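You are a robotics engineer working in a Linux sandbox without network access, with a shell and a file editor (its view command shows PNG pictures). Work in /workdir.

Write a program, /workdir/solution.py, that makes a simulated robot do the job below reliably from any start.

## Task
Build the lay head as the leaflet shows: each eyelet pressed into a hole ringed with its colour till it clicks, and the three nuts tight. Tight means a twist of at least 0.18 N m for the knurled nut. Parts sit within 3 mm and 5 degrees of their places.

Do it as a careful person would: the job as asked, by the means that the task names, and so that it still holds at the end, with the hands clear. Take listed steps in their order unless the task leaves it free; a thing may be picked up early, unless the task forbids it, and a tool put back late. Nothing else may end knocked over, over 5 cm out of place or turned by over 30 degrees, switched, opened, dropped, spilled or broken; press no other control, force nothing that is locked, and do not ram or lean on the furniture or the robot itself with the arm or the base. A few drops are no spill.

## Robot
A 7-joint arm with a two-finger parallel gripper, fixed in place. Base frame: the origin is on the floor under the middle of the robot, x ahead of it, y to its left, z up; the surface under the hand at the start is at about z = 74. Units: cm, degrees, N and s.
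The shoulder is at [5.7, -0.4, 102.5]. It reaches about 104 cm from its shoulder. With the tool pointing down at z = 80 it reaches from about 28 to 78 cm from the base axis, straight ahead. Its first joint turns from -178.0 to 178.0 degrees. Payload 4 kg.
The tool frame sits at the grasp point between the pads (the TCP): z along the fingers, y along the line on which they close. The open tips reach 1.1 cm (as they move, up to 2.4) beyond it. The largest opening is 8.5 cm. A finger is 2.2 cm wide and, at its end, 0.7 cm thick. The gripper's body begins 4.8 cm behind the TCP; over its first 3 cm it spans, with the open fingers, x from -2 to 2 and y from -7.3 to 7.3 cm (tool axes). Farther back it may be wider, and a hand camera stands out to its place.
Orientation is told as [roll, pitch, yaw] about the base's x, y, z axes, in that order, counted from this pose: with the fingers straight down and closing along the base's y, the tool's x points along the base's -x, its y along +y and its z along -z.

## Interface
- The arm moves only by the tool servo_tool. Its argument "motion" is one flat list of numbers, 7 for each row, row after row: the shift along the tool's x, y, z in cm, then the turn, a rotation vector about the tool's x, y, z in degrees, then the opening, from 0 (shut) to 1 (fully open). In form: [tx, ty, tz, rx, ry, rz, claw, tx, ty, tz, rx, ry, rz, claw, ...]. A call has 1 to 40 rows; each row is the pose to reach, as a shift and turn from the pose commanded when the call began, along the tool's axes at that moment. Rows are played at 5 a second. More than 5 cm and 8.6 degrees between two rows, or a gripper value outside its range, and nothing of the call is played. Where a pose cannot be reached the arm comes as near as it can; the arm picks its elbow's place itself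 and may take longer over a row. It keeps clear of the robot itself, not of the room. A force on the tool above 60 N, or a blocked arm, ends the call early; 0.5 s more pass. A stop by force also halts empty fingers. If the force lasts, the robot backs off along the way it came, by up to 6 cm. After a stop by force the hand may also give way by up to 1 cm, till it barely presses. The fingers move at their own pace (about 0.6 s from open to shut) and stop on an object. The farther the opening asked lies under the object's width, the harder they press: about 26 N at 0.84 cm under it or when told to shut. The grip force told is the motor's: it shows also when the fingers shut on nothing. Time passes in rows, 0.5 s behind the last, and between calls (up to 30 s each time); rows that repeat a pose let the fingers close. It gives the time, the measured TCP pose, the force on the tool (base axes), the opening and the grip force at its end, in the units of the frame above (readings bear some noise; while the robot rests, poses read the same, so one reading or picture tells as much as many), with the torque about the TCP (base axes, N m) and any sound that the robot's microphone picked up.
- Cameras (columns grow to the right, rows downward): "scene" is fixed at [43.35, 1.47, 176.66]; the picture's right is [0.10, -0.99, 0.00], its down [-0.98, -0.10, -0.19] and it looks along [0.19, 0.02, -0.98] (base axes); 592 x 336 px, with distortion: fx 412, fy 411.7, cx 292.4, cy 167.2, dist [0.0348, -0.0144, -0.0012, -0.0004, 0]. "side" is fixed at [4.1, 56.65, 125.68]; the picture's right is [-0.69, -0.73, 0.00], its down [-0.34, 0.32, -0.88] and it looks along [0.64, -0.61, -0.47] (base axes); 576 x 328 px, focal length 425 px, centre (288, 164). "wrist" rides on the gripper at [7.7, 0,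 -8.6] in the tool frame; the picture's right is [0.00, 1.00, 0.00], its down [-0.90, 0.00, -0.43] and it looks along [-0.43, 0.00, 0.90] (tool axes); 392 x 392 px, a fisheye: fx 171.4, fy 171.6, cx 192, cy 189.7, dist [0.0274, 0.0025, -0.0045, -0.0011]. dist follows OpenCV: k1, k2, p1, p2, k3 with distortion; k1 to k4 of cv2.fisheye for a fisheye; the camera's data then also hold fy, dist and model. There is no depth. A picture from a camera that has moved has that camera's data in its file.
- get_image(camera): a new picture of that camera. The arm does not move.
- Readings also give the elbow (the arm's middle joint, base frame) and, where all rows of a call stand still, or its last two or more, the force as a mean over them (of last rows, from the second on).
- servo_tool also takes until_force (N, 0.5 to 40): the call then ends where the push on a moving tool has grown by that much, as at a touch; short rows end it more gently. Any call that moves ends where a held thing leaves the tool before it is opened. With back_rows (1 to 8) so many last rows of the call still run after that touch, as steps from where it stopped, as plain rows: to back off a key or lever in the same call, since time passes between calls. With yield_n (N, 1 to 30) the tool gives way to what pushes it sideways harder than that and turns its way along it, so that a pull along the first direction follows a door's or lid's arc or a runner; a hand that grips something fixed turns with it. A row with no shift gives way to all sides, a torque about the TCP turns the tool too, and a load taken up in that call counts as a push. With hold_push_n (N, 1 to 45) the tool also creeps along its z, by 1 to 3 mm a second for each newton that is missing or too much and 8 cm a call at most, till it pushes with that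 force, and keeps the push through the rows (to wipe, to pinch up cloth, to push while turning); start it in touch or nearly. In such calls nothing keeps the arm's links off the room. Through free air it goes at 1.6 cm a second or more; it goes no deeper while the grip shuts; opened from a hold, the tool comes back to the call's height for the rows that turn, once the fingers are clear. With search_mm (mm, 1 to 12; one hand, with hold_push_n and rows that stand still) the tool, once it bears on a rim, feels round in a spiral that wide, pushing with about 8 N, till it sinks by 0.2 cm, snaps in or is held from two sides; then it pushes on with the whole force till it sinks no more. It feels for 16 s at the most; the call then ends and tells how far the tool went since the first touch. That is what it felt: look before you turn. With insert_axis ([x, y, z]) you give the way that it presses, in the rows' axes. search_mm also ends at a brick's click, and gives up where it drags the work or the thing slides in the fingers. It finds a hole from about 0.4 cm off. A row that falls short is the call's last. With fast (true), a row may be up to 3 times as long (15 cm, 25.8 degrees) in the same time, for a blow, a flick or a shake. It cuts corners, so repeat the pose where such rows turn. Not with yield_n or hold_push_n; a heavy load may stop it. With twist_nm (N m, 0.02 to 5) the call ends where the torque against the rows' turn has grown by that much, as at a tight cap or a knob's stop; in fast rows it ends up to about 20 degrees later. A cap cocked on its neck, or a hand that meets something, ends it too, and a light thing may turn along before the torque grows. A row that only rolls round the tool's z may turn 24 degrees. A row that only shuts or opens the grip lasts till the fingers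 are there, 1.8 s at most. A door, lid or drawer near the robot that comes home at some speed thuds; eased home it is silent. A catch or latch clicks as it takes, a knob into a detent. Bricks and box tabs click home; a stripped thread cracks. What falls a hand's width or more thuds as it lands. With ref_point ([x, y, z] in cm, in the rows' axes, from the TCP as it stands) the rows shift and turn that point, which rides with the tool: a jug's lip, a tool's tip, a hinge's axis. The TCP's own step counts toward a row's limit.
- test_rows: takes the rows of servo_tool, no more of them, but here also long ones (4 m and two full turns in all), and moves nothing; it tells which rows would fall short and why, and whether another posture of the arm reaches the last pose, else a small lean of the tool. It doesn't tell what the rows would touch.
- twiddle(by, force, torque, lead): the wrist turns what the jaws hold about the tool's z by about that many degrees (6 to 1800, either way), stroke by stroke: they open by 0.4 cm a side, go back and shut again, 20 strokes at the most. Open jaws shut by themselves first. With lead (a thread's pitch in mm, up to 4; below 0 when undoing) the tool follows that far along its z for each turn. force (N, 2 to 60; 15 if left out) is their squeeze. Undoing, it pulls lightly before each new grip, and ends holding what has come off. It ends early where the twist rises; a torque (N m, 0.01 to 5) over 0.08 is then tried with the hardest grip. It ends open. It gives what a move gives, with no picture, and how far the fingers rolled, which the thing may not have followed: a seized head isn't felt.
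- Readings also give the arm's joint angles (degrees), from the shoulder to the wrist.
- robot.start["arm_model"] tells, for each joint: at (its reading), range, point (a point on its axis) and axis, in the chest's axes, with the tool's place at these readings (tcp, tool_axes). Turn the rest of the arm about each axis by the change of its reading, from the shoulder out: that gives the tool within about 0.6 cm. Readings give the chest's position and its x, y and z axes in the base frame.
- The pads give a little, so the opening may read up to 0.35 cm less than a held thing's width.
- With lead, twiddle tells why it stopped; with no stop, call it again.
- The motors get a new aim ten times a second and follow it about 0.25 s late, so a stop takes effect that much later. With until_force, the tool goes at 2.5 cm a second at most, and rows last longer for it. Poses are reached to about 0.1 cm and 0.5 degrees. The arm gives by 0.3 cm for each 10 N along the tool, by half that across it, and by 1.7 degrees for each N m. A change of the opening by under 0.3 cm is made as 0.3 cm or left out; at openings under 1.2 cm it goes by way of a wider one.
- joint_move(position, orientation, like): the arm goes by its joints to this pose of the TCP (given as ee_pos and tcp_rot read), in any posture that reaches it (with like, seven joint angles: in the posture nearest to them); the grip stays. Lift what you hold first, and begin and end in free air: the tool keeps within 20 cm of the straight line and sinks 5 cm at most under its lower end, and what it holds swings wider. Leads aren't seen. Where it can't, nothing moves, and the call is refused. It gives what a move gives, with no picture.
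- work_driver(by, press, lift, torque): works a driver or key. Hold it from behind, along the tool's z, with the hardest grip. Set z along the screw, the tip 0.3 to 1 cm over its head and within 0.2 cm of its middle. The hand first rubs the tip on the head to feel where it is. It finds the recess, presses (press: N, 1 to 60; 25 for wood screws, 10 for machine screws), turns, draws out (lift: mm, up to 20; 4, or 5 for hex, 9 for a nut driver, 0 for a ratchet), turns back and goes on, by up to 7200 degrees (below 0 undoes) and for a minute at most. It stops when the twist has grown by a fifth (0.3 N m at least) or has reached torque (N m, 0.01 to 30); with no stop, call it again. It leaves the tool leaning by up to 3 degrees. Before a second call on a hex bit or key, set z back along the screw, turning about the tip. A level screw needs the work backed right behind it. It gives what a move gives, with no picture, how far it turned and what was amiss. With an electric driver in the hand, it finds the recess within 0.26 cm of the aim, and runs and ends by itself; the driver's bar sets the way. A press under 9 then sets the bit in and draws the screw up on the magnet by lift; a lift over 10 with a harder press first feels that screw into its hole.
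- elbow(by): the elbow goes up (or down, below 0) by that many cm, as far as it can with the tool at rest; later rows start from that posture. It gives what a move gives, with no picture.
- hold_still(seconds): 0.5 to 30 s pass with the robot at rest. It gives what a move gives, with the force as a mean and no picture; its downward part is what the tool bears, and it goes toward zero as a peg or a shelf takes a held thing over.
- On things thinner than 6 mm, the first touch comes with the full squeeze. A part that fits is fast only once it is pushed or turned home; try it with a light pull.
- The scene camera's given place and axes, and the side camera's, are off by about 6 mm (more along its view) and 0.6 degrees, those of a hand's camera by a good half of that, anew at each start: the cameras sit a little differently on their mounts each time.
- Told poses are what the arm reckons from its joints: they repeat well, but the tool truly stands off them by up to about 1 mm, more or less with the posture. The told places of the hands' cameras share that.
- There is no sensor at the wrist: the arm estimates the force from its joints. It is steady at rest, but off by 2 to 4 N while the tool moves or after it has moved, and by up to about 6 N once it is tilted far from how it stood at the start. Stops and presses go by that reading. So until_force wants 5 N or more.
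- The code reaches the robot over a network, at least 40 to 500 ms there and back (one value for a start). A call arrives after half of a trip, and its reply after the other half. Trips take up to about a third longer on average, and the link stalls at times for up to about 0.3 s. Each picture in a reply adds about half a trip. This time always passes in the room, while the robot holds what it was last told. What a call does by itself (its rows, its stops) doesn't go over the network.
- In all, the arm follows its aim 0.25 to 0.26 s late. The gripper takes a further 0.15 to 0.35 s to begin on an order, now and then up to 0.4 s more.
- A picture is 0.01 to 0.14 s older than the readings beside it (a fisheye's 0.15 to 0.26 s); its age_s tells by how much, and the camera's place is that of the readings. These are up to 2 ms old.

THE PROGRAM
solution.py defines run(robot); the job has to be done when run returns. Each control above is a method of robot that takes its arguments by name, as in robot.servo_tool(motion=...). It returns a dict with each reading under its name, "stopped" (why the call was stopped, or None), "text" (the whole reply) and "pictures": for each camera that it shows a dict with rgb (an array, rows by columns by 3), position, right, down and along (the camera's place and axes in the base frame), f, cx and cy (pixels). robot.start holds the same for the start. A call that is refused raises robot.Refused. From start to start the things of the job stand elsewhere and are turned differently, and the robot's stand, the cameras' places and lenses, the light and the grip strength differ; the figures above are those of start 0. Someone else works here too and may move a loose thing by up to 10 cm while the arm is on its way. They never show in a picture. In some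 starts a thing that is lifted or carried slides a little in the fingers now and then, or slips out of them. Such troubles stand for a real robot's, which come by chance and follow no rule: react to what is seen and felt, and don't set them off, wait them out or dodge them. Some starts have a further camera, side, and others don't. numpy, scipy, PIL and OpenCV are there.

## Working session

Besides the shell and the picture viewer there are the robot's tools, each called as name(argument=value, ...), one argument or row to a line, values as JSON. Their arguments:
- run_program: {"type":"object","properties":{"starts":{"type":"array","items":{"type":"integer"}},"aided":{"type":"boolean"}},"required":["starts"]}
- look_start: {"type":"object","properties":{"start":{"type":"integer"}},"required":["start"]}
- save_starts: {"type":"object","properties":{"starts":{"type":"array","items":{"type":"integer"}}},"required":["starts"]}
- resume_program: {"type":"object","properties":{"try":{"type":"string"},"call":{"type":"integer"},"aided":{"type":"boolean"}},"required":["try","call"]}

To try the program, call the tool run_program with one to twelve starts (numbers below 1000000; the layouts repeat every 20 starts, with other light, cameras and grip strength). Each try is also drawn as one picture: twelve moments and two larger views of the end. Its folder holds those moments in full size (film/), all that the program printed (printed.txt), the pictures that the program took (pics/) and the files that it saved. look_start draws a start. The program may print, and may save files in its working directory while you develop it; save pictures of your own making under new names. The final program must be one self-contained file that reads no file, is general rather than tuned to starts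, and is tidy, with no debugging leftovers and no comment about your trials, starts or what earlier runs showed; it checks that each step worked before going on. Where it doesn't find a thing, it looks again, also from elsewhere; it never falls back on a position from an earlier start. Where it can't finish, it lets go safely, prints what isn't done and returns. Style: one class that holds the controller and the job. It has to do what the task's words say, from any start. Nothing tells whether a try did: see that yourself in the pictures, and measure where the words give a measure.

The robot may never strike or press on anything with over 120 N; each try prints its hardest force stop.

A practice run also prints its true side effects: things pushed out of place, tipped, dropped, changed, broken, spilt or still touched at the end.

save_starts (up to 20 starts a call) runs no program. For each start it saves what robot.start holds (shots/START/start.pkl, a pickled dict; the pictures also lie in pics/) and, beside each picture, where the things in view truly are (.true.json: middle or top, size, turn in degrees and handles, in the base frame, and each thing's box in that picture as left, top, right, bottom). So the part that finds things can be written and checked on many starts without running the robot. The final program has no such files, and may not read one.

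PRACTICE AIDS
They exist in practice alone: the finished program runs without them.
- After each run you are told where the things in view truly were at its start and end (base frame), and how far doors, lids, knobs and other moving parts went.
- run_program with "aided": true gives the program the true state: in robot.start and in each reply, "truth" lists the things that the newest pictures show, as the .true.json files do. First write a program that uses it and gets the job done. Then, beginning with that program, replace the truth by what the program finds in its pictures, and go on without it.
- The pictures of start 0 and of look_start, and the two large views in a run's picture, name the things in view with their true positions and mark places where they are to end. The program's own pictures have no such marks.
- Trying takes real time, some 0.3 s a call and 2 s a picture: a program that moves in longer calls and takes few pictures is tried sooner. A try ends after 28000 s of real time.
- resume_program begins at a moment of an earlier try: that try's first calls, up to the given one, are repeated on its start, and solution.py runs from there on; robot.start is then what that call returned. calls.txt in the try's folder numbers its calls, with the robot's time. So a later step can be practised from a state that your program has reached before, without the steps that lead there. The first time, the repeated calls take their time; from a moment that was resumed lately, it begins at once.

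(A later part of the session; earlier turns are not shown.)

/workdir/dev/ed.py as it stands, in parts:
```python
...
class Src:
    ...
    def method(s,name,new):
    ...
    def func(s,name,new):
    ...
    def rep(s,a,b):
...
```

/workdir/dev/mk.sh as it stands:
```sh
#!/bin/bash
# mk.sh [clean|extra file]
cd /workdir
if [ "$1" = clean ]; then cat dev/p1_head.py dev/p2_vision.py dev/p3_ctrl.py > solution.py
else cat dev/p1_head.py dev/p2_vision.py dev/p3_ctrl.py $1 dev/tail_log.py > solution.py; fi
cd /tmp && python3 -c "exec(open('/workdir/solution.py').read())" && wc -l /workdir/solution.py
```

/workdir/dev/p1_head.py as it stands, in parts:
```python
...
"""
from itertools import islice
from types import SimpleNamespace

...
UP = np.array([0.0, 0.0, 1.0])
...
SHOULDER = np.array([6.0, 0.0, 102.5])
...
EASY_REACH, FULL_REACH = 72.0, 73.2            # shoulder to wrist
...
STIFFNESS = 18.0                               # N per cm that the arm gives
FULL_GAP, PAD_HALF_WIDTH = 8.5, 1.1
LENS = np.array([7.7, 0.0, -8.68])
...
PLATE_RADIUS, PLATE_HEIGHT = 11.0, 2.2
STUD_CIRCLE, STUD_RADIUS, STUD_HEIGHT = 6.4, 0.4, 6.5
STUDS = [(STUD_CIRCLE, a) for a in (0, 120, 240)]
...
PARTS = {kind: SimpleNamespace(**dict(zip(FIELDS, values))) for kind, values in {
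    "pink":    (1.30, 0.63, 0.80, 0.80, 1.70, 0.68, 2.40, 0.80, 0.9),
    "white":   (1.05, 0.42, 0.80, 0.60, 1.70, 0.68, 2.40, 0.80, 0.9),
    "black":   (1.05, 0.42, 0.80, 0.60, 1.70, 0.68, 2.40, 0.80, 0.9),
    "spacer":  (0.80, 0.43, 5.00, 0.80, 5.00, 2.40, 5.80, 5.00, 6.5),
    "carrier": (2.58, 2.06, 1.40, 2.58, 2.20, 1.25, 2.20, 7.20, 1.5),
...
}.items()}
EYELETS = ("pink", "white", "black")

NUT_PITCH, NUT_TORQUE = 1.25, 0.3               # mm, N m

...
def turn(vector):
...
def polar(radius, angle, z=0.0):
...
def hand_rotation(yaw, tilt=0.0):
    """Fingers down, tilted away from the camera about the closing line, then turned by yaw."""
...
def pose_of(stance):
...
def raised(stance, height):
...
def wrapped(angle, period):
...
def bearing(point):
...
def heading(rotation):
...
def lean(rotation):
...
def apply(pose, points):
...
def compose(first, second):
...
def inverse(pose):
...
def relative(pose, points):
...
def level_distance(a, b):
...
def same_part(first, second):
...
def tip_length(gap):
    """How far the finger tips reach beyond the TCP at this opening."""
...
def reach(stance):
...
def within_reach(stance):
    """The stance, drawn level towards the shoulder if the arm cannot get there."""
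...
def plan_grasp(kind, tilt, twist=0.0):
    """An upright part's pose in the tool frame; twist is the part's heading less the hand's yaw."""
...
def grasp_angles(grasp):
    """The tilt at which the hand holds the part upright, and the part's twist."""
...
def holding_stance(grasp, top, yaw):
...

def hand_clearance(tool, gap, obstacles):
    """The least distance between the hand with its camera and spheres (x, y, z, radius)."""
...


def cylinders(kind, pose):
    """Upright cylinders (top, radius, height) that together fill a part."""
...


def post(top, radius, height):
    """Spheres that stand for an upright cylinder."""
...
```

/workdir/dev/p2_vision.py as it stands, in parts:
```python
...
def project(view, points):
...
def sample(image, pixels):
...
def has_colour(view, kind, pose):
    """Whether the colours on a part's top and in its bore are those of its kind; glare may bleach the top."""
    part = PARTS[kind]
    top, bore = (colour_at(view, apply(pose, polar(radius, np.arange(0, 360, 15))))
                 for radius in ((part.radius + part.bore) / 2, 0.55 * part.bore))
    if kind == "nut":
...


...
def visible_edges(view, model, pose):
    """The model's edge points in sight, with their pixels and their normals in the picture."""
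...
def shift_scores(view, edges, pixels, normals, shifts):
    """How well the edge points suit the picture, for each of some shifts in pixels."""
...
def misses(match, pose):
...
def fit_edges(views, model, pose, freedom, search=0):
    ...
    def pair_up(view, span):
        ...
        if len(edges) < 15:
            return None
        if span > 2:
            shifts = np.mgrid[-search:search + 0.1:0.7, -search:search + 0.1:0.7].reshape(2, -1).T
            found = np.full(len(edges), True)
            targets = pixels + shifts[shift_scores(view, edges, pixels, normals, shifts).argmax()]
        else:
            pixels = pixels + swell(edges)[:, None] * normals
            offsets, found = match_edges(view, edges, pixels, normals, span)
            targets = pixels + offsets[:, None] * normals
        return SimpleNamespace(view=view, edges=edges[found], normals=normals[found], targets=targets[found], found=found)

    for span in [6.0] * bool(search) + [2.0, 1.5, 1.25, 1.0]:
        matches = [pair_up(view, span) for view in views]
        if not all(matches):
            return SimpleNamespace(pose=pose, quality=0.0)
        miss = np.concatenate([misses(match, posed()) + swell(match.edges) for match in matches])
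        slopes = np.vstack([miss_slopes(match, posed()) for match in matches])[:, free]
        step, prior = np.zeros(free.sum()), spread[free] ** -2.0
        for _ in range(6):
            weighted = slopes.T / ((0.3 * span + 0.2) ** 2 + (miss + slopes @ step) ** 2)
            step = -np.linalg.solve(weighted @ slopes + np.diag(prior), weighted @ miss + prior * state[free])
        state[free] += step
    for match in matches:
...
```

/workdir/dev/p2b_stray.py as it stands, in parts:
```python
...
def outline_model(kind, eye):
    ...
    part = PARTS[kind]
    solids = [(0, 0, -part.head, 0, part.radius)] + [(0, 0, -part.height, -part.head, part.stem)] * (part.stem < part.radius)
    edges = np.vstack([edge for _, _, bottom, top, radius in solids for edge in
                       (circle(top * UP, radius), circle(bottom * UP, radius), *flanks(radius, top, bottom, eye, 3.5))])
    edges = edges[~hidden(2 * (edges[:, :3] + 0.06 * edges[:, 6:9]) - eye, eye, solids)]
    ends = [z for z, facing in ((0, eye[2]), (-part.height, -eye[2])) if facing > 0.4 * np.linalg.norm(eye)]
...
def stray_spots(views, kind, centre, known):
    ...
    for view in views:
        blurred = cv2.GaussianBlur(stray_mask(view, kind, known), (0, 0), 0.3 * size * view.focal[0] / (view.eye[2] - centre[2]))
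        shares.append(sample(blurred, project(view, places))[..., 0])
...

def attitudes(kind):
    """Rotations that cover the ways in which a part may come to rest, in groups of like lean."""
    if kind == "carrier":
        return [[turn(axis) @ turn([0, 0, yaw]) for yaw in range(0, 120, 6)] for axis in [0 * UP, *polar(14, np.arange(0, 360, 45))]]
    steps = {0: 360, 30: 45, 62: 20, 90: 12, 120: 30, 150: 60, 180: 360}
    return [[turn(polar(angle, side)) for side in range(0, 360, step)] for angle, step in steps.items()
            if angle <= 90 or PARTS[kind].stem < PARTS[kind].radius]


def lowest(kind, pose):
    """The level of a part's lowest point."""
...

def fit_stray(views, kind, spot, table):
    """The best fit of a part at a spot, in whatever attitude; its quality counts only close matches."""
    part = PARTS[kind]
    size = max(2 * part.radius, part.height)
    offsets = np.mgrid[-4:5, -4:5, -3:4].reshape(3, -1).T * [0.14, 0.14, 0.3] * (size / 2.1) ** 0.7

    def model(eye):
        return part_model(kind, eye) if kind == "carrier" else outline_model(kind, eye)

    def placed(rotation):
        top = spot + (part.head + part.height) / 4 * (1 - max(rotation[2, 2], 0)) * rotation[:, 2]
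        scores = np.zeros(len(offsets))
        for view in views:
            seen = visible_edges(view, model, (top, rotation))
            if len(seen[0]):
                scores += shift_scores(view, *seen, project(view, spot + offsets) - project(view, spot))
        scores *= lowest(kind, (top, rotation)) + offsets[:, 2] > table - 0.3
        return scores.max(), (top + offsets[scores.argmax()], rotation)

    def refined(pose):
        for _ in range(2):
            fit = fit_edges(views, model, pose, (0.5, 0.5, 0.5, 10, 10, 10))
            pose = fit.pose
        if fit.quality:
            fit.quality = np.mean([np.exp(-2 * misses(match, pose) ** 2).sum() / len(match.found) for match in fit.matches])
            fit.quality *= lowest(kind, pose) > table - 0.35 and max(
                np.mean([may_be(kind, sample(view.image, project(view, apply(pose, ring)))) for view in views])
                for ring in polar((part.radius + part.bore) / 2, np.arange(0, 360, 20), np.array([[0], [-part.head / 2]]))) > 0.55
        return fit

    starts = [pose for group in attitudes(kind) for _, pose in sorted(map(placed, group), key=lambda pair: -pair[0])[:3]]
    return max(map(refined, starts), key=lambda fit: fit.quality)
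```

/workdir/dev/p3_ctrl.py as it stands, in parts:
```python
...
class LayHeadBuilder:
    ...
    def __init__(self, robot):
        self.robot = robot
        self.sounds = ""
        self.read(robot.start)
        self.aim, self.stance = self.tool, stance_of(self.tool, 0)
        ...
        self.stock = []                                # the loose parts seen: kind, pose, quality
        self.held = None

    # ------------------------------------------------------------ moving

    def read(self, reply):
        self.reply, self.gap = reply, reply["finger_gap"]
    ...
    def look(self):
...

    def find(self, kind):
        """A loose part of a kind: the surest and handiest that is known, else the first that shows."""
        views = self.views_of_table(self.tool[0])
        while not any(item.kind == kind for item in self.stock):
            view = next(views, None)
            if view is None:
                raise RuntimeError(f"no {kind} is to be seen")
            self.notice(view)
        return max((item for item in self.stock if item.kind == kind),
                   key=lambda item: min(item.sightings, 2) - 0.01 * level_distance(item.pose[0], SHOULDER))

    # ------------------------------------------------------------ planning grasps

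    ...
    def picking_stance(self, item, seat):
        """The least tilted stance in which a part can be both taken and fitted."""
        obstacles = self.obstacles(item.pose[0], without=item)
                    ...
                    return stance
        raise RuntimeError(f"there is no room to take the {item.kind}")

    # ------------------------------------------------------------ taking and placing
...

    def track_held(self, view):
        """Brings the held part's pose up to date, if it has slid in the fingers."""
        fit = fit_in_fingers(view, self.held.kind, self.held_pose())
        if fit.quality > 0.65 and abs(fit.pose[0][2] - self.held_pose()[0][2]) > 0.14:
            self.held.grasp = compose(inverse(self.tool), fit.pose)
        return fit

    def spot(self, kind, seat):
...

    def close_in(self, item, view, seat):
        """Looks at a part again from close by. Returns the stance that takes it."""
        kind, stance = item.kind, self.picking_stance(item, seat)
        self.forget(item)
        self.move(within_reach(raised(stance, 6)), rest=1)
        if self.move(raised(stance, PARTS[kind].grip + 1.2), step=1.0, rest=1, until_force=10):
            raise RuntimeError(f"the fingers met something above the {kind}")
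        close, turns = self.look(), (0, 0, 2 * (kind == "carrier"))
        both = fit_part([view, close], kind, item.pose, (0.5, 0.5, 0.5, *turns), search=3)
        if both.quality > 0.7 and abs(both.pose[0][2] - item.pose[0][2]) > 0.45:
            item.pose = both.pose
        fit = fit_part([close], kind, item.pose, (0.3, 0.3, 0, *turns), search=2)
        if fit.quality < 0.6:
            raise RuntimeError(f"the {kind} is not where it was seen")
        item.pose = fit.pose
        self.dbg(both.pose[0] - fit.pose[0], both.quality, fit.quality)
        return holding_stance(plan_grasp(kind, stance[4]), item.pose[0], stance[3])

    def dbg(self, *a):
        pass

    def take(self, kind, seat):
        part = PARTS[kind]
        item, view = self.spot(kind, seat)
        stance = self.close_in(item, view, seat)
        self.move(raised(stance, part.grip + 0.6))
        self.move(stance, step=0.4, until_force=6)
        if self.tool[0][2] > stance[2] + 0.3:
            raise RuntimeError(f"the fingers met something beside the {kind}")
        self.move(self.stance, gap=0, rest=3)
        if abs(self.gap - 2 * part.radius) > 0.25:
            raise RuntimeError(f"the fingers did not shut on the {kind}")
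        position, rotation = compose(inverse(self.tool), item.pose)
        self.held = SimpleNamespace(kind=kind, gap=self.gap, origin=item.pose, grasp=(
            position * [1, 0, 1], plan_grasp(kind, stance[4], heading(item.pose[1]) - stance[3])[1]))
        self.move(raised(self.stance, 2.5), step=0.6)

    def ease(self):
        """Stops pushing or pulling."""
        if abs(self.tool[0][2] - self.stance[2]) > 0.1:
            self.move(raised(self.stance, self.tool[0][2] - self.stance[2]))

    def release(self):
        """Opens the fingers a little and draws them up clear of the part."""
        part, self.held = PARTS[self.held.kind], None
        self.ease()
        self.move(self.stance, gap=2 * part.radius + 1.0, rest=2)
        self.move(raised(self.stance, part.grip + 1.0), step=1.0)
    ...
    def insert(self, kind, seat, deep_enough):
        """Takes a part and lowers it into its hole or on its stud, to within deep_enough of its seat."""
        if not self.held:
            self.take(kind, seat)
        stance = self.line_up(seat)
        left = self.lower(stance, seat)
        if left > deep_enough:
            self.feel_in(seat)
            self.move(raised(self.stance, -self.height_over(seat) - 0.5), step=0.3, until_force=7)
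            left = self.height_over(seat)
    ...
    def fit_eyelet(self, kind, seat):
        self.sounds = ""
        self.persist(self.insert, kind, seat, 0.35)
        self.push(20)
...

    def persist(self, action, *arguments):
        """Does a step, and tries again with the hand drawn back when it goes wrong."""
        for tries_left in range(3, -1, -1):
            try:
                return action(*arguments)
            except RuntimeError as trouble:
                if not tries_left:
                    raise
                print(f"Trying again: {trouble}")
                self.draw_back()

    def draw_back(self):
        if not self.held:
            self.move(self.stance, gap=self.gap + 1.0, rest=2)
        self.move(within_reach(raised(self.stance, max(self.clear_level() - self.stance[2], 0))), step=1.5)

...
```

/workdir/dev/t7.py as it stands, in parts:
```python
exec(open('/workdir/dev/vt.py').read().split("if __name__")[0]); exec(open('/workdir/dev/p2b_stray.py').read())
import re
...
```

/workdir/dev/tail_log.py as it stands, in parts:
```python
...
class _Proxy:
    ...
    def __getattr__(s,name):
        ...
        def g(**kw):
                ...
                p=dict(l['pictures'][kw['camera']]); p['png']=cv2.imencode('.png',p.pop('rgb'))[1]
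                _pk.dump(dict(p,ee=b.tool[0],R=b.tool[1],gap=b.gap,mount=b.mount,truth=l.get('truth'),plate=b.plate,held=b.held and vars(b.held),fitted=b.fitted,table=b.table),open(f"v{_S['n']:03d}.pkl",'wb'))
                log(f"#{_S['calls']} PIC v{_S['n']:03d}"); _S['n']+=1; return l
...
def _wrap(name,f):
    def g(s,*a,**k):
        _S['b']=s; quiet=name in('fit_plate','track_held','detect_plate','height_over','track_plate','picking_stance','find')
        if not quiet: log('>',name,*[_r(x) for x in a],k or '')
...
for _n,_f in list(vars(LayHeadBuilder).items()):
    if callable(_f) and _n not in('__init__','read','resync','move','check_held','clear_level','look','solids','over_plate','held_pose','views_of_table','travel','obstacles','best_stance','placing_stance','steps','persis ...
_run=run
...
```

```bash
cd /workdir/dev; cp p3_ctrl.py p3_v2.py.bak; python3 - <<'EOF'
from ed import Src
with Src('p2b_stray.py') as s:
    s.func('attitudes','''
def attitudes(kind):
    """Rotations that cover the ways in which a part may come to rest, in groups of like lean."""
    if kind == "carrier":
        return [[turn(axis) @ turn([0, 0, yaw]) for yaw in range(0, 120, 6)]
                for axis in [0 * UP, *polar(14, np.arange(0, 360, 45))]]
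    steps = {0: 360, 30: 45, 62: 20, 90: 12, 120: 30, 150: 60, 180: 360}
    return [[turn(polar(angle, side)) for side in range(0, 360, step)] for angle, step in steps.items()
            if angle <= 90 or kind not in REVERSIBLE]
''')
    s.func('fit_stray','''
def fit_stray(views, kind, spot, table):
    """The best fit of a part at a spot, in whatever attitude; its quality counts only close matches."""
    part = PARTS[kind]
    offsets = np.mgrid[-4:5, -4:5, -3:4].reshape(3, -1).T * [0.08, 0.08, 0.18] * size_of(kind) ** 0.7
    rings = polar((part.radius + part.bore) / 2, np.arange(0, 360, 20), np.array([[0], [-part.head / 2]]))

    def model_for(rotation):
        return partial(part_model if kind == "carrier" or lean(rotation) < 1 else outline_model, kind)

    def placed(rotation):
        top = spot + (part.head + part.height) / 4 * (1 - max(rotation[2, 2], 0)) * rotation[:, 2]
        scores = np.zeros(len(offsets))
        for view in views:
            seen = visible_edges(view, model_for(rotation), (top, rotation))
            if len(seen[0]):
                scores += shift_scores(view, *seen, project(view, spot + offsets) - project(view, spot))
        scores *= lowest(kind, (top, rotation)) + offsets[:, 2] > table - 0.3
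        return scores.max(), (top + offsets[scores.argmax()], rotation)

    def refined(pose):
        model, tilt = model_for(pose[1]), 10 * (lean(pose[1]) > 1)
        for _ in range(2):
            fit = fit_edges(views, model, pose, (0.5, 0.5, 0.5, tilt, tilt, 10))
            pose = fit.pose
        coloured = np.mean([may_be(kind, sample(view.image, project(view, apply(pose, rings)))) for view in views], (0, 2))
        if not fit.quality or coloured.max() < 0.55 or lowest(kind, pose) < table - 0.35:
            return SimpleNamespace(pose=pose, quality=0.0)
        close = [np.exp(-2 * misses(match, pose) ** 2).sum() / len(match.found) for match in fit.matches]
        return SimpleNamespace(pose=pose, quality=np.mean(close))

    starts = [pose for group in attitudes(kind) for _, pose in sorted(map(placed, group), key=lambda pair: -pair[0])[:3]]
    return max(map(refined, starts), key=lambda fit: fit.quality + 0.03 * (lean(fit.pose[1]) < 1))


def find_stray(views, kind, centre, known):
    """The pose of a part of a kind that lies round a point of the table and is none of the known things, or None."""
    fits = []
    for spot in stray_spots(views, kind, centre, known)[:10]:
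        fits.append(fit_stray(views, kind, spot, centre[2]))
        if fits[-1].quality > 0.65:
            break
    best = max(fits, key=lambda fit: fit.quality, default=None)
    return best.pose if best and best.quality > 0.5 else None
''')
    s.func('lowest','')
    s.rep('''    part = PARTS[kind]
    size = max(2 * part.radius, part.height)
    places''','''    places''')
    s.rep("0.3 * size * view","0.3 * size_of(kind) * view")
    s.rep('''    solids = [(0, 0, -part.head, 0, part.radius)] + [(0, 0, -part.height, -part.head, part.stem)] * (part.stem < part.radius)
''','''    solids = [(0, 0, -part.head, 0, part.radius)]
    if kind not in REVERSIBLE:
        solids.append((0, 0, -part.height, -part.head, part.stem))
''')
with Src('p1_head.py') as s:
    s.rep("from itertools import islice\n","from functools import partial\nfrom itertools import islice, product\n")
    s.rep('''EYELETS = ("pink", "white", "black")
''','''EYELETS = ("pink", "white", "black")
REVERSIBLE = ("spacer", "die")                  # alike at both ends
''')
    s.rep('''FULL_GAP, PAD''','''LEAST_TILT, MOST_TILT = -16, 64                # of the hand, when it turns a fallen part up
FULL_GAP, PAD''')
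    s.rep('''def cylinders(kind, pose):''','''def size_of(kind):
    return max(2 * PARTS[kind].radius, PARTS[kind].height)


def lowest(kind, pose):
    """The level of a part's lowest point."""
    part, (top, rotation) = PARTS[kind], pose
    return min(top[2] - depth * rotation[2, 2] - radius * np.hypot(*rotation[:2, 2])
               for depth, radius in ((0, part.radius), (part.head, part.radius), (part.height, part.stem)))


def plan_turn(kind, pose, yaw, tilt):
    """How a hand at these angles takes a part that lies anyhow, and how far it can turn it up.

    The plan holds the stance, the part's width between the fingers, the level of the point held,
    the tilt that brings the part nearest to upright and the lean that is left then.
    """
    part, rotation = PARTS[kind], hand_rotation(yaw, tilt)
    ahead, across, up = pose[1][:, 2] @ turn([0, 0, yaw])
    width = 2 * part.radius * np.hypot(ahead, up) + part.height * abs(across)
    held = apply(pose, -UP * (min(part.head / 2, 1.2) if abs(across) < 0.5 else part.height / 2))
    depth = min(held[2] - lowest(kind, pose) - PAD_HALF_WIDTH * abs(rotation[2, 0]), 1.0)
    place = held + (depth / -rotation[2, 2] - tip_length(width)) * rotation[:, 2]
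    forward = wrapped(np.degrees(np.arctan2(ahead, up)) - 40, 360) + 40
    last = np.clip(tilt + forward, LEAST_TILT, MOST_TILT)
    left = np.degrees(np.arccos(np.hypot(ahead, up) * np.cos(np.radians(tilt + forward - last)) - 1e-9))
    return SimpleNamespace(stance=np.r_[place, yaw, tilt], width=width, depth=depth, last=last, left=left)


def cylinders(kind, pose):''')
    s.rep("its width between","its width between") if False else None
    s.rep("the part's width between the fingers, the level of the point held,\n    the tilt","the part's width between the fingers, how far their tips go below the\n    point held, the tilt")
with Src('p3_ctrl.py') as s:
    s.rep('''        self.held = None

    # ------------------------------------------------------------ moving''','''        self.held = None
        self.left_at = None                            # where the part in hand was dropped or set down
        self.bumps = []                                # spheres where the fingers met something unseen

    # ------------------------------------------------------------ moving''')
    s.rep('''            self.held = None
            raise RuntimeError("the part slipped''','''            self.held, self.left_at = None, self.tool[0]
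            raise RuntimeError("the part slipped''')
    s.method('find','''
    def find(self, kind):
        """A loose part of a kind: the surest and handiest that is known, else the first that shows, else None."""
        views = self.views_of_table(self.tool[0])
        while not any(item.kind == kind for item in self.stock):
            view = next(views, None)
            if view is None:
                return None
            self.notice(view)
        return max((item for item in self.stock if item.kind == kind),
                   key=lambda item: min(item.sightings, 2) - 0.01 * level_distance(item.pose[0], SHOULDER))
''')
    s.method('obstacles','''
    def known_things(self, without=None):
        """The studs, the fitted parts and the stock, as upright cylinders (top, radius, height)."""
        posts = [(apply(self.plate, polar(*stud, STUD_HEIGHT)), STUD_RADIUS, STUD_HEIGHT) for stud in STUDS]
        for kind, seat in self.fitted:
            posts += cylinders(kind, compose(self.plate, seat))
        for item in self.stock:
            if item is not without and item.sightings > 1:
                posts += cylinders(item.kind, item.pose)
        return posts

    def obstacles(self, near, without=None):
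        """Spheres that stand for the things round a point."""
        posts = self.known_things(without)
        if level_distance(near, self.plate[0]) > PLATE_RADIUS:
            posts += [(top, 0.6, PLATE_HEIGHT) for top in self.plate[0] + polar(PLATE_RADIUS - 0.6, np.arange(0, 360, 6))]
        return np.vstack([[0, 0, 0, 0], *self.bumps] + [post(top, radius, height) for top, radius, height in posts
                                                        if 0.5 < level_distance(top, near) < 16])
''')
    s.rep('''        """The least tilted stance in which a part can be both taken and fitted."""''','''        """The least tilted stance in which an upright part can be both taken and fitted, or None."""''')
    s.rep('''        raise RuntimeError(f"there is no room to take the {item.kind}")
''','''        return None

    def turning_plan(self, item):
        """Of the ways to take a part that lies anyhow, the one with room that turns it up best."""
        kind, (top, rotation) = item.kind, item.pose
        poses = [item.pose] + [(top - PARTS[kind].height * rotation[:, 2], rotation * [1, -1, -1])] * (kind in REVERSIBLE)
        middle = apply(item.pose, -PARTS[kind].height / 2 * UP)
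        obstacles = self.obstacles(middle, without=item)
        obstacles = obstacles[(obstacles[:, 2] > lowest(kind, item.pose) + 0.15) | (obstacles[:, 3] == 0)]
        best, best_merit = None, -np.inf
        for pose, yaw, tilt in product(poses, bearing(top) + np.arange(-120, 151, 6), range(LEAST_TILT, 37, 4)):
            plan = plan_turn(kind, pose, yaw, tilt)
            tool = pose_of(plan.stance)
            if reach(raised(plan.stance, 5)) < EASY_REACH and level_distance(apply(tool, LENS), SHOULDER) < EASY_REACH:
                room = hand_clearance(tool, plan.width + 0.9, obstacles)
                merit = 4 * min(room, 0.1) + min(room, 0.5) - plan.left / 60 - (tilt / 80) ** 2 - (plan.last / 200) ** 2
                if merit > best_merit:
                    best, best_merit = plan, merit
        if best is None:
            raise RuntimeError(f"the {kind} lies out of reach")
        return best
''')
    s.method('track_held','''
    def track_held(self, view):
        """Brings the held part's pose up to date, if it has slid in the fingers."""
        fit = fit_in_fingers(view, self.held.kind, self.held_pose())
        if fit.quality > 0.65 and abs(fit.pose[0][2] - self.held_pose()[0][2]) > 0.14:
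            self.held.grasp = compose(inverse(self.tool), fit.pose)
''')
    s.method('spot','''
    def hover(self, item, seat):
        """Brings the open fingers high over an upright part. Returns whether there is room to take it."""
        stance = self.picking_stance(item, seat)
        if stance is not None:
            self.travel(within_reach(raised(stance, max(self.clear_level() - stance[2], 5))),
                        gap=2 * PARTS[item.kind].radius + 1.2)
        return stance is not None

    def spot(self, kind, seat):
        """Hovers over a part of the stock that is still where it was seen. Returns it with the picture, or None."""
        for _ in range(10):
            item = self.find(kind)
            if item is None:
                return None
            if not self.hover(item, seat):
                self.forget(item)
                return self.retrieve(kind, seat, [item.pose[0]])
            view = self.look()
            self.notice(view)
            self.forget(item)
            again = next((new for new in self.stock if same_part(new, item)), None)
            if again:
                return again, view
        return None
''')
    s.method('close_in','''
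    def close_in(self, item, view, seat):
        """Looks at a part again from close by. Returns the stance that takes it."""
        kind, stance = item.kind, self.picking_stance(item, seat)
        self.forget(item)
        self.left_at = item.pose[0]
        if stance is None:
            raise RuntimeError(f"there is no room to take the {kind}")
        self.move(within_reach(raised(stance, min(6, self.stance[2] - stance[2]))), rest=1)
        if self.move(raised(stance, PARTS[kind].grip + 1.2), step=1.0, rest=1, until_force=10):
            self.bumped(kind)
        close, turns = self.look(), (0, 0, 2 * (kind == "carrier"))
        both = fit_part([view, close], kind, item.pose, (0.5, 0.5, 0.5, *turns), search=3)
        if both.quality > 0.7 and abs(both.pose[0][2] - item.pose[0][2]) > 0.45:
            item.pose = both.pose
        fit = fit_part([close], kind, item.pose, (0.3, 0.3, 0, *turns), search=2)
        if fit.quality < 0.6:
            raise RuntimeError(f"the {kind} is not where it was seen")
        item.pose = fit.pose
        return holding_stance(plan_grasp(kind, stance[4]), item.pose[0], stance[3])
''')
    s.method('dbg','''
    def bumped(self, kind):
        """Marks the places of the finger tips as taken, so that the next try comes another way."""
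        self.bumps += [[*apply(self.tool, [0, side * (self.gap / 2 + 0.7), tip_length(self.gap)]), 0.3] for side in (-1, 1)]
        raise RuntimeError(f"the fingers met something beside the {kind}")
''')
    s.method('take','''
    def take(self, kind, seat):
        """Takes the part that was left lying, else one from the stock, else one from wherever it lies."""
        part = PARTS[kind]
        found = (self.left_at is not None and self.retrieve(kind, seat, [self.left_at])
                 or self.spot(kind, seat) or self.retrieve(kind, seat, self.search_points()))
        if not found:
            raise RuntimeError(f"no {kind} is to be seen")
        item, view = found
        stance = self.close_in(item, view, seat)
        self.move(raised(stance, part.grip + 0.6))
        self.move(stance, step=0.4, until_force=6)
        if self.tool[0][2] > stance[2] + 0.3:
            self.bumped(kind)
        self.move(self.stance, gap=0, rest=3)
        if abs(self.gap - 2 * part.radius) > 0.25:
            raise RuntimeError(f"the fingers did not shut on the {kind}")
        position, rotation = compose(inverse(self.tool), item.pose)
        self.lift(kind, (position * [1, 0, 1], plan_grasp(kind, stance[4], heading(item.pose[1]) - stance[3])[1]))

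    def lift(self, kind, grasp):
        self.held, self.left_at, self.bumps = SimpleNamespace(kind=kind, gap=self.gap, grasp=grasp), None, []
        self.move(raised(self.stance, 2.5), step=0.6)
''')
    s.rep("self.move(self.stance, gap=2 * part.radius + 1.0, rest=2)","self.move(self.stance, gap=self.gap + 1.1, rest=2)")
    s.rep('''        if left > deep_enough:
            raise RuntimeError(f"the {kind} stops {left:.1f} cm above its seat")
''','''        if left > deep_enough and not self.clicked():
            raise RuntimeError(f"the {kind} stops {left:.1f} cm above its seat")

    # ------------------------------------------------------------ getting a dropped part back

    def look_round(self, point):
        """Three slanting pictures of a point, from all round it."""
        centre = SHOULDER + polar(min(level_distance(point, SHOULDER), 66), bearing(point))
        views = []
        for yaw in bearing(point) + np.array([105, 0, -105]) * (1 if self.stance[3] > bearing(point) else -1):
            x, y, _ = centre - polar(3.0, yaw)
            self.travel(within_reach(np.array([x, y, self.clear_level(), yaw, -12.0])), gap=FULL_GAP)
            views.append(self.look())
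        return views

    def search_points(self):
        """Points that cover the table within reach, beginning on the plate."""
        return [self.plate[0]] + [SHOULDER + polar(radius, angle) for radius, angles in
                                  ((66, (0, 18, 36, 54)), (44, (52, 26, 0, -26, -52)), (66, (-54, -36, -18)))
                                  for angle in angles]

    def locate(self, kind, points):
        """A part that lies anyhow near one of the points, seen from right round it, or None."""
        for point in points:
            for _ in range(2):
                pose = find_stray(self.look_round(point), kind, np.r_[point[:2], self.table], self.known_things())
                if pose is None or level_distance(pose[0], point) < 6:
                    break
                point = pose[0]
            if pose is not None:
                return SimpleNamespace(kind=kind, pose=pose, sightings=1)
        return None

    def retrieve(self, kind, seat, points):
        """Finds a stray part, stands it up if need be and hovers over it. Returns it with the picture, or None."""
        for _ in range(6):
            self.left_at, item = None, self.locate(kind, points)
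            if item is None:
                return None
            self.stock = [other for other in self.stock if level_distance(other.pose[0], item.pose[0]) > 1.5]
            self.left_at = item.pose[0]
            if lean(item.pose[1]) < (3 if kind == "carrier" else 12):
                item.pose = item.pose[0], turn([0, 0, heading(item.pose[1])])
                if self.hover(item, seat):
                    return item, self.look()
            self.turn_up(item)
            points = [self.left_at]
        raise RuntimeError(f"the {kind} does not stand up")

    def turn_up(self, item):
        """Takes a part as it lies and sets it down on the bare table, as upright as the hand can turn it."""
        kind, plan = item.kind, self.turning_plan(item)
        self.travel(within_reach(raised(plan.stance, max(self.clear_level() - plan.stance[2], 5))), gap=plan.width + 0.9)
        self.move(within_reach(raised(plan.stance, self.stance[2] - plan.stance[2] - 1)))
        if self.move(raised(plan.stance, 3), step=1.0, rest=1, until_force=10):
            self.bumped(kind)
        if self.move(raised(plan.stance, -0.5), step=0.3, until_force=6):
            self.move(raised(self.stance, self.tool[0][2] - self.stance[2] + 0.1))
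        if self.tool[0][2] > plan.stance[2] + max(plan.depth - 0.1, 0.4):
            self.bumped(kind)
        self.move(self.stance, gap=0, rest=3)
        if self.gap < 0.9:
            raise RuntimeError(f"the fingers did not shut on the {kind}")
        self.lift(kind, compose(inverse(self.tool), item.pose))
        self.set_down(plan.last)

    def set_down(self, tilt):
        """Sets the held part down on the bare table between the plate and the robot, with the hand at a tilt."""
        held = self.held
        point = self.plate[0] - polar(PLATE_RADIUS + 11, bearing(self.plate[0]))
        yaw = bearing(point) + (SET_DOWN_YAW if tilt > 30 else 0)
        part = compose((np.zeros(3), hand_rotation(yaw, tilt)), held.grasp)
        stance = np.r_[point[:2] - part[0][:2], self.table - lowest(held.kind, part), yaw, tilt]
        high = raised(stance, self.clear_level() - stance[2])
        self.travel(np.r_[high[:4], self.stance[4]])
        self.travel(high)
        if not self.move(raised(stance, 2.0), step=1.0, until_force=12):
            self.move(raised(stance, -2.0), step=0.2, until_force=6)
        self.release()
        self.left_at = point
        self.move(high, step=2.0)
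        self.travel(high * [1, 1, 1, 1, 0])
''')
    s.method('persist','''
    def persist(self, action, *arguments):
        """Does a step; when it goes wrong, draws back and tries again, every other time with a new grip."""
        for attempt in range(TRIES):
            try:
                if attempt:
                    self.draw_back()
                if self.held and attempt % 2 == 0:
                    self.set_down(grasp_angles(self.held.grasp)[0])
                return action(*arguments)
            except (RuntimeError, self.robot.Refused) as trouble:
                if attempt == TRIES - 1:
                    raise
                print(f"Trying again: {trouble}")
''')
with Src('p1_head.py') as s:
    s.rep("NUT_PITCH, NUT_TORQUE","TRIES = 8                                       # of each step\nSET_DOWN_YAW = 90\nNUT_PITCH, NUT_TORQUE")
EOF
sed -i 's#dev/p2_vision.py dev/p3#dev/p2_vision.py dev/p2b_stray.py dev/p3#g' mk.sh
sed -i "s/'clicked','forget')/'clicked','forget','known_things','search_points')/; s/quiet=name in('fit_plate',/quiet=name in('turning_plan','fit_plate',/; s/held=b.held and vars(b.held),/held=b.held and vars(b.held),stock=[vars(i) for i in b.stock],/" tail_log.py
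cat > x_reach.py <<'EOF'


def run(robot):
    b = LayHeadBuilder(robot); _S['b'] = b
    b.take_work_posture()
    for x, y in ((40, 2), (48, 6)):
        for yaw in (90, -90, 60, -60, 120, -120):
            b.travel(np.array([x, y, 88, yaw, 0.0]))
            rows = [[*relative(b.aim, s[:3]), *Rotation.from_matrix(b.aim[1].T @ hand_rotation(*s[3:])).as_rotvec(degrees=True), 0.3]
                    for s in (np.array([x, y, 88, yaw, 32.0]), np.array([x, y, 88, yaw, 64.0]), np.array([x, y, 76, yaw, 64.0]))]
            print(x, y, yaw, np.round(b.reply['joint angles']), robot.test_rows(motion=np.ravel(rows).tolist())['text'][:300])
    for yaw in (90, -90):
        b.travel(np.array([43, 4, 88, yaw, 0.0]))
        b.move(np.array([43, 4, 88, yaw, 64.0])); b.move(np.array([43, 4, 79, yaw, 64.0]), step=1, until_force=10)
        print(yaw, np.round(b.reply['joint angles']), b.reply['elbow'], b.reply['ft_force'], b.reply['stopped'])
        b.robot.get_image(camera='wrist'); b.robot.hold_still(seconds=10)
        b.move(np.array([43, 4, 88, yaw, 64.0])); b.move(np.array([43, 4, 88, yaw, 0.0]))
        print(np.round(b.reply['joint angles']))
EOF
./mk.sh dev/x_reach.py
```

```text
1477 /workdir/solution.py
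```

run_program(
  starts=[0],
  aided=true,
)

```text
start 0: the program ran to its end; ended at 145 s after 49 calls; force stops 0; side effects: none; picture: runs/019_start0/film.png
truly, at the start (base frame, cm): lay plate middle [63.4, 4.6, 78.4], turned -107.0 degrees; die carrier middle [74.7, -20.1, 75.1], turned -91.0 degrees; closing die middle [59.5, -32.5, 75.4], turned -90.0 degrees; long spacer middle [62.0, -13.5, 77.3], turned -90.0 degrees; long spacer middle [62.0, -20.0, 77.3], turned -90.0 degrees; long spacer middle [62.0, -26.5, 77.3], turned -90.0 degrees; pink eyelet middle [58.5, 34.8, 75.6], turned -90.0 degrees; pink eyelet middle [64.1, 40.2, 75.6], turned -90.0 degrees; pink eyelet middle [58.5, 24.0, 75.6], turned -90.0 degrees; black eyelet middle [64.1, 29.4, 75.6], turned -90.0 degrees; white eyelet middle [69.7, 34.8, 75.6], turned -90.0 degrees; white eyelet middle [58.5, 40.2, 75.6], turned -90.0 degrees; black eyelet middle [69.7, 24.0, 75.6], turned -90.0 degrees; white eyelet middle [58.5, 29.4, 75.6], turned -90.0 degrees; white eyelet middle [64.1, 34.8, 75.6], turned -90.0 degrees; black eyelet middle [69.7, 40.2, 75.6], turned -90.0 degrees
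truly, at the end (base frame, cm): lay plate middle [63.4, 4.6, 78.4], turned -107.0 degrees; die carrier middle [74.7, -20.1, 75.1], turned -91.0 degrees; closing die middle [59.5, -32.5, 75.4], turned -90.0 degrees; long spacer middle [62.0, -13.5, 77.3], turned -90.0 degrees; long spacer middle [62.0, -20.0, 77.3], turned -90.0 degrees; long spacer middle [62.0, -26.5, 77.3], turned -90.0 degrees; pink eyelet middle [58.5, 34.8, 75.6], turned -90.0 degrees; pink eyelet middle [64.1, 40.2, 75.6], turned -90.0 degrees; pink eyelet middle [58.5, 24.0, 75.6], turned -90.0 degrees; black eyelet middle [64.1, 29.4, 75.6], turned -90.0 degrees; white eyelet middle [69.7, 34.8, 75.6], turned -90.0 degrees; white eyelet middle [58.5, 40.2, 75.6], turned -90.0 degrees; black eyelet middle [69.7, 24.0, 75.6], turned -90.0 degrees; white eyelet middle [58.5, 29.4, 75.6], turned -90.0 degrees; white eyelet middle [64.1, 34.8, 75.6], turned -90.0 degrees; black eyelet middle [69.7, 40.2, 75.6], turned -90.0 degrees
40 2 90 [ -46.   64.  -98.  119. -117.  -84.   17.] every row is in reach
40 2 -90 [ -40.   31.  -59.  118. -145.  -50. -130.] every row is in reach
40 2 60 [ -47.   59.  -93.  118. -120.  -78.   -9.] every row is in reach
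40 2 -60 [ -43.   36.  -68.  119. -138.  -55. -107.] every row is in reach
40 2 120 [ -45.   69. -103.  118. -115.  -91.   44.] every row is in reach
40 2 -120 [ -36.   28.  -52.  119. -150.  -48. -154.] every row is in reach
48 6 90 [ -36.   66.  -92.  103. -114.  -86.   23.] every row is in reach
48 6 -90 [ -28.   40.  -57.  104. -141.  -59. -134.] every row is in reach
48 6 60 [ -36.   62.  -88.  103. -118.  -82.   -5.] every row is in reach
48 6 -60 [ -31.   44.  -64.  104. -135.  -63. -110.] every row is in reach
48 6 120 [ -35.   70.  -96.  103. -112.  -91.   50.] every row is in reach
48 6 -120 [ -24.   37.  -50.  104. -147.  -56. -159.] every row is in reach
90 [ -74.  111.  -92.  104. -129.  -68.   70.] [15.5, -38.52, 88.2] [0.1, 0.6, 2.3] None
[ -42.   55.  -86.  113. -122.  -74.   25.]
-90 [  33.   64.  -12.   96. -129.  -86. -170.] [38.0, 20.02, 121.2] [2.1, -0.1, -1.0] None
[ -21.   26.  -37.  114. -159.  -47. -118.]
```

View /workdir/runs/019_start0/film.png

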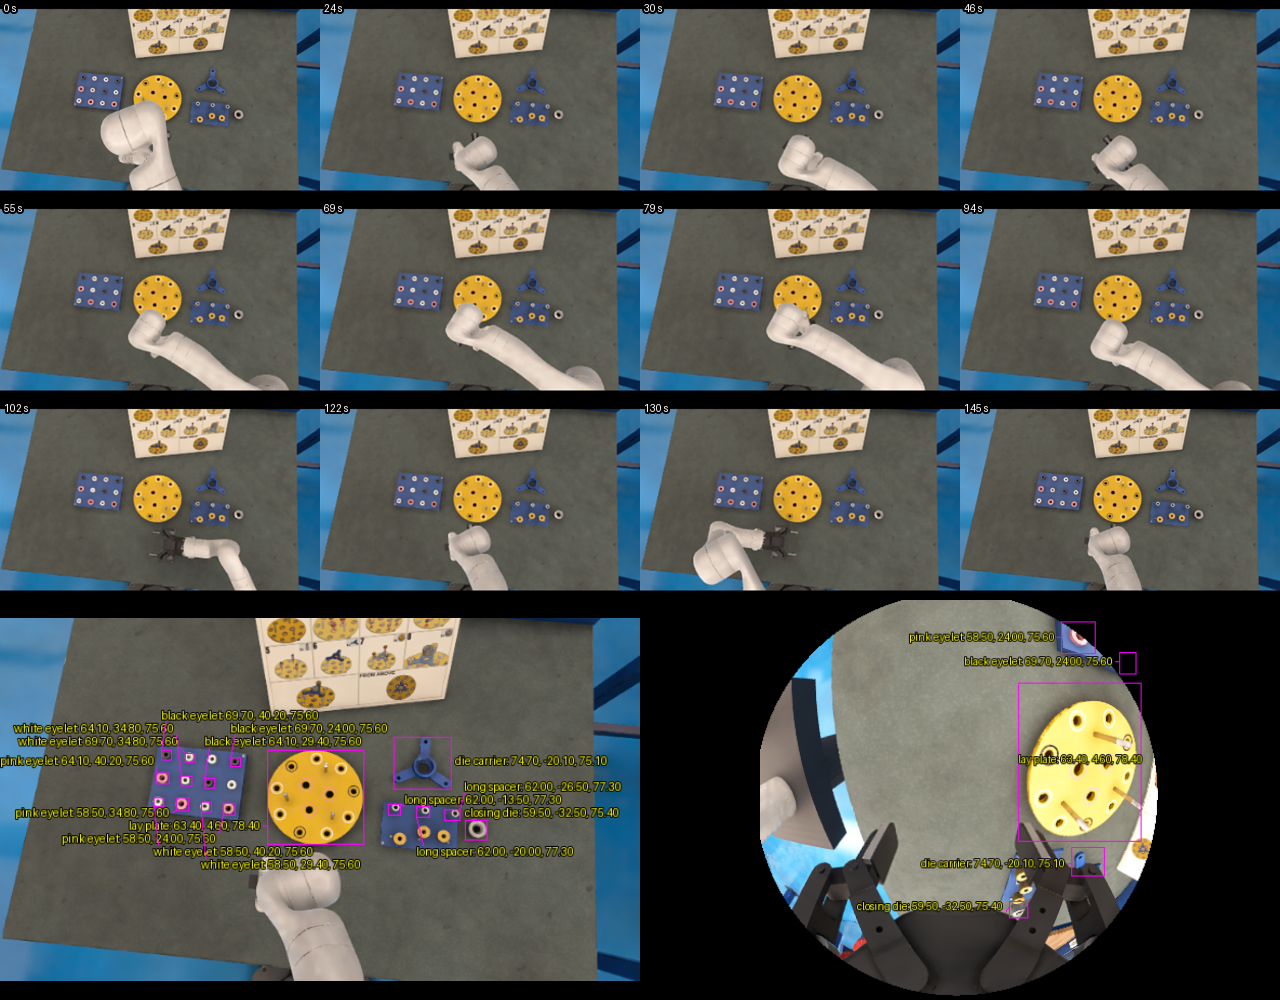

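```bash
cd /workdir/dev; python3 - <<'EOF'
from ed import Src
with Src('p1_head.py') as s:
    s.rep("SET_DOWN_YAW = 90\n","")
with Src('p3_ctrl.py') as s:
    s.rep("yaw = bearing(point) + (SET_DOWN_YAW if tilt > 30 else 0)","yaw = bearing(point) - (72 if tilt > 25 else 0)")
    s.rep('''        self.travel(high * [1, 1, 1, 1, 0])
''','''        self.travel(high * [1, 1, 1, 1, 0])
        self.take_work_posture()
''')
    s.rep('''        self.sounds = ""
        self.persist(self.insert, kind, seat, 0.35)''','''        self.persist(self.insert, kind, seat, 0.35)''')
    s.rep('''        if not self.held:
            self.take(kind, seat)
        stance = self.line_up(seat)
''','''        if not self.held:
            self.take(kind, seat)
        self.sounds = ""
        stance = self.line_up(seat)
''')
EOF
cat > x_drop2.py <<'EOF'


_line_up = LayHeadBuilder.line_up
_D = dict(armed=False, rng=None)


def line_up(b, seat):
    if _D['armed']:
        _D['armed'] = False
        kind = b.held.kind
        goal = b.placing_stance(kind, b.held.grasp, seat)
        level = b.clear_level()
        up = within_reach(raised(b.stance, level - b.stance[2]))
        goal = within_reach(raised(goal, level - goal[2]))
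        n = int(max(np.ceil(np.linalg.norm((goal - up)[:3]) / 3), np.ceil(np.linalg.norm((goal - up)[3:]) / 7)))
        st = list(np.linspace(b.stance, up, 5)[1:]) + [up] + list(np.linspace(up, goal, n + 1)[1:]) + [goal] * 3
        k = int(_D['rng'].uniform(0, len(st) - 3))
        st = st[:k + 3]
        rows = [[*relative(b.aim, s[:3]), *Rotation.from_matrix(b.aim[1].T @ hand_rotation(*s[3:])).as_rotvec(degrees=True),
                 0 if i < k else min(1, (b.gap + 0.6) / FULL_GAP)] for i, s in enumerate(st)]
        b.held = None
        b.read(b.robot.servo_tool(motion=np.ravel(rows).tolist())); b.resync()
        b.left_at = b.tool[0]
        log('DROP', kind, b.tool[0], 'first view', _S['n'])
        raise RuntimeError('test drop')
    return _line_up(b, seat)


LayHeadBuilder.line_up = line_up


def run(robot):
    b = LayHeadBuilder(robot)
    b.take_work_posture()
    b.persist(b.prepare)
    _D['rng'] = np.random.default_rng(int(b.plate[0][0] * 1000))
    import builtins
    globals()['print'] = lambda *a: None
    for how, kind, seat in b.steps():
        _D['armed'] = True
        try:
            how(kind, seat)
            b.fitted.append((kind, seat))
        except RuntimeError as e:
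            builtins.print('SKIP', kind, e); log('SKIP', kind, e)
            if kind not in EYELETS and kind != 'nut':
                break
            b.draw_back()
            if b.held:
                b.set_down(0)
            b.left_at = None
    b.travel(b.over_plate(18) + [-4, 0, 0, 0, 0], gap=FULL_GAP)
    b.look()
EOF
./mk.sh dev/x_drop2.py
```

```text
1512 /workdir/solution.py
```

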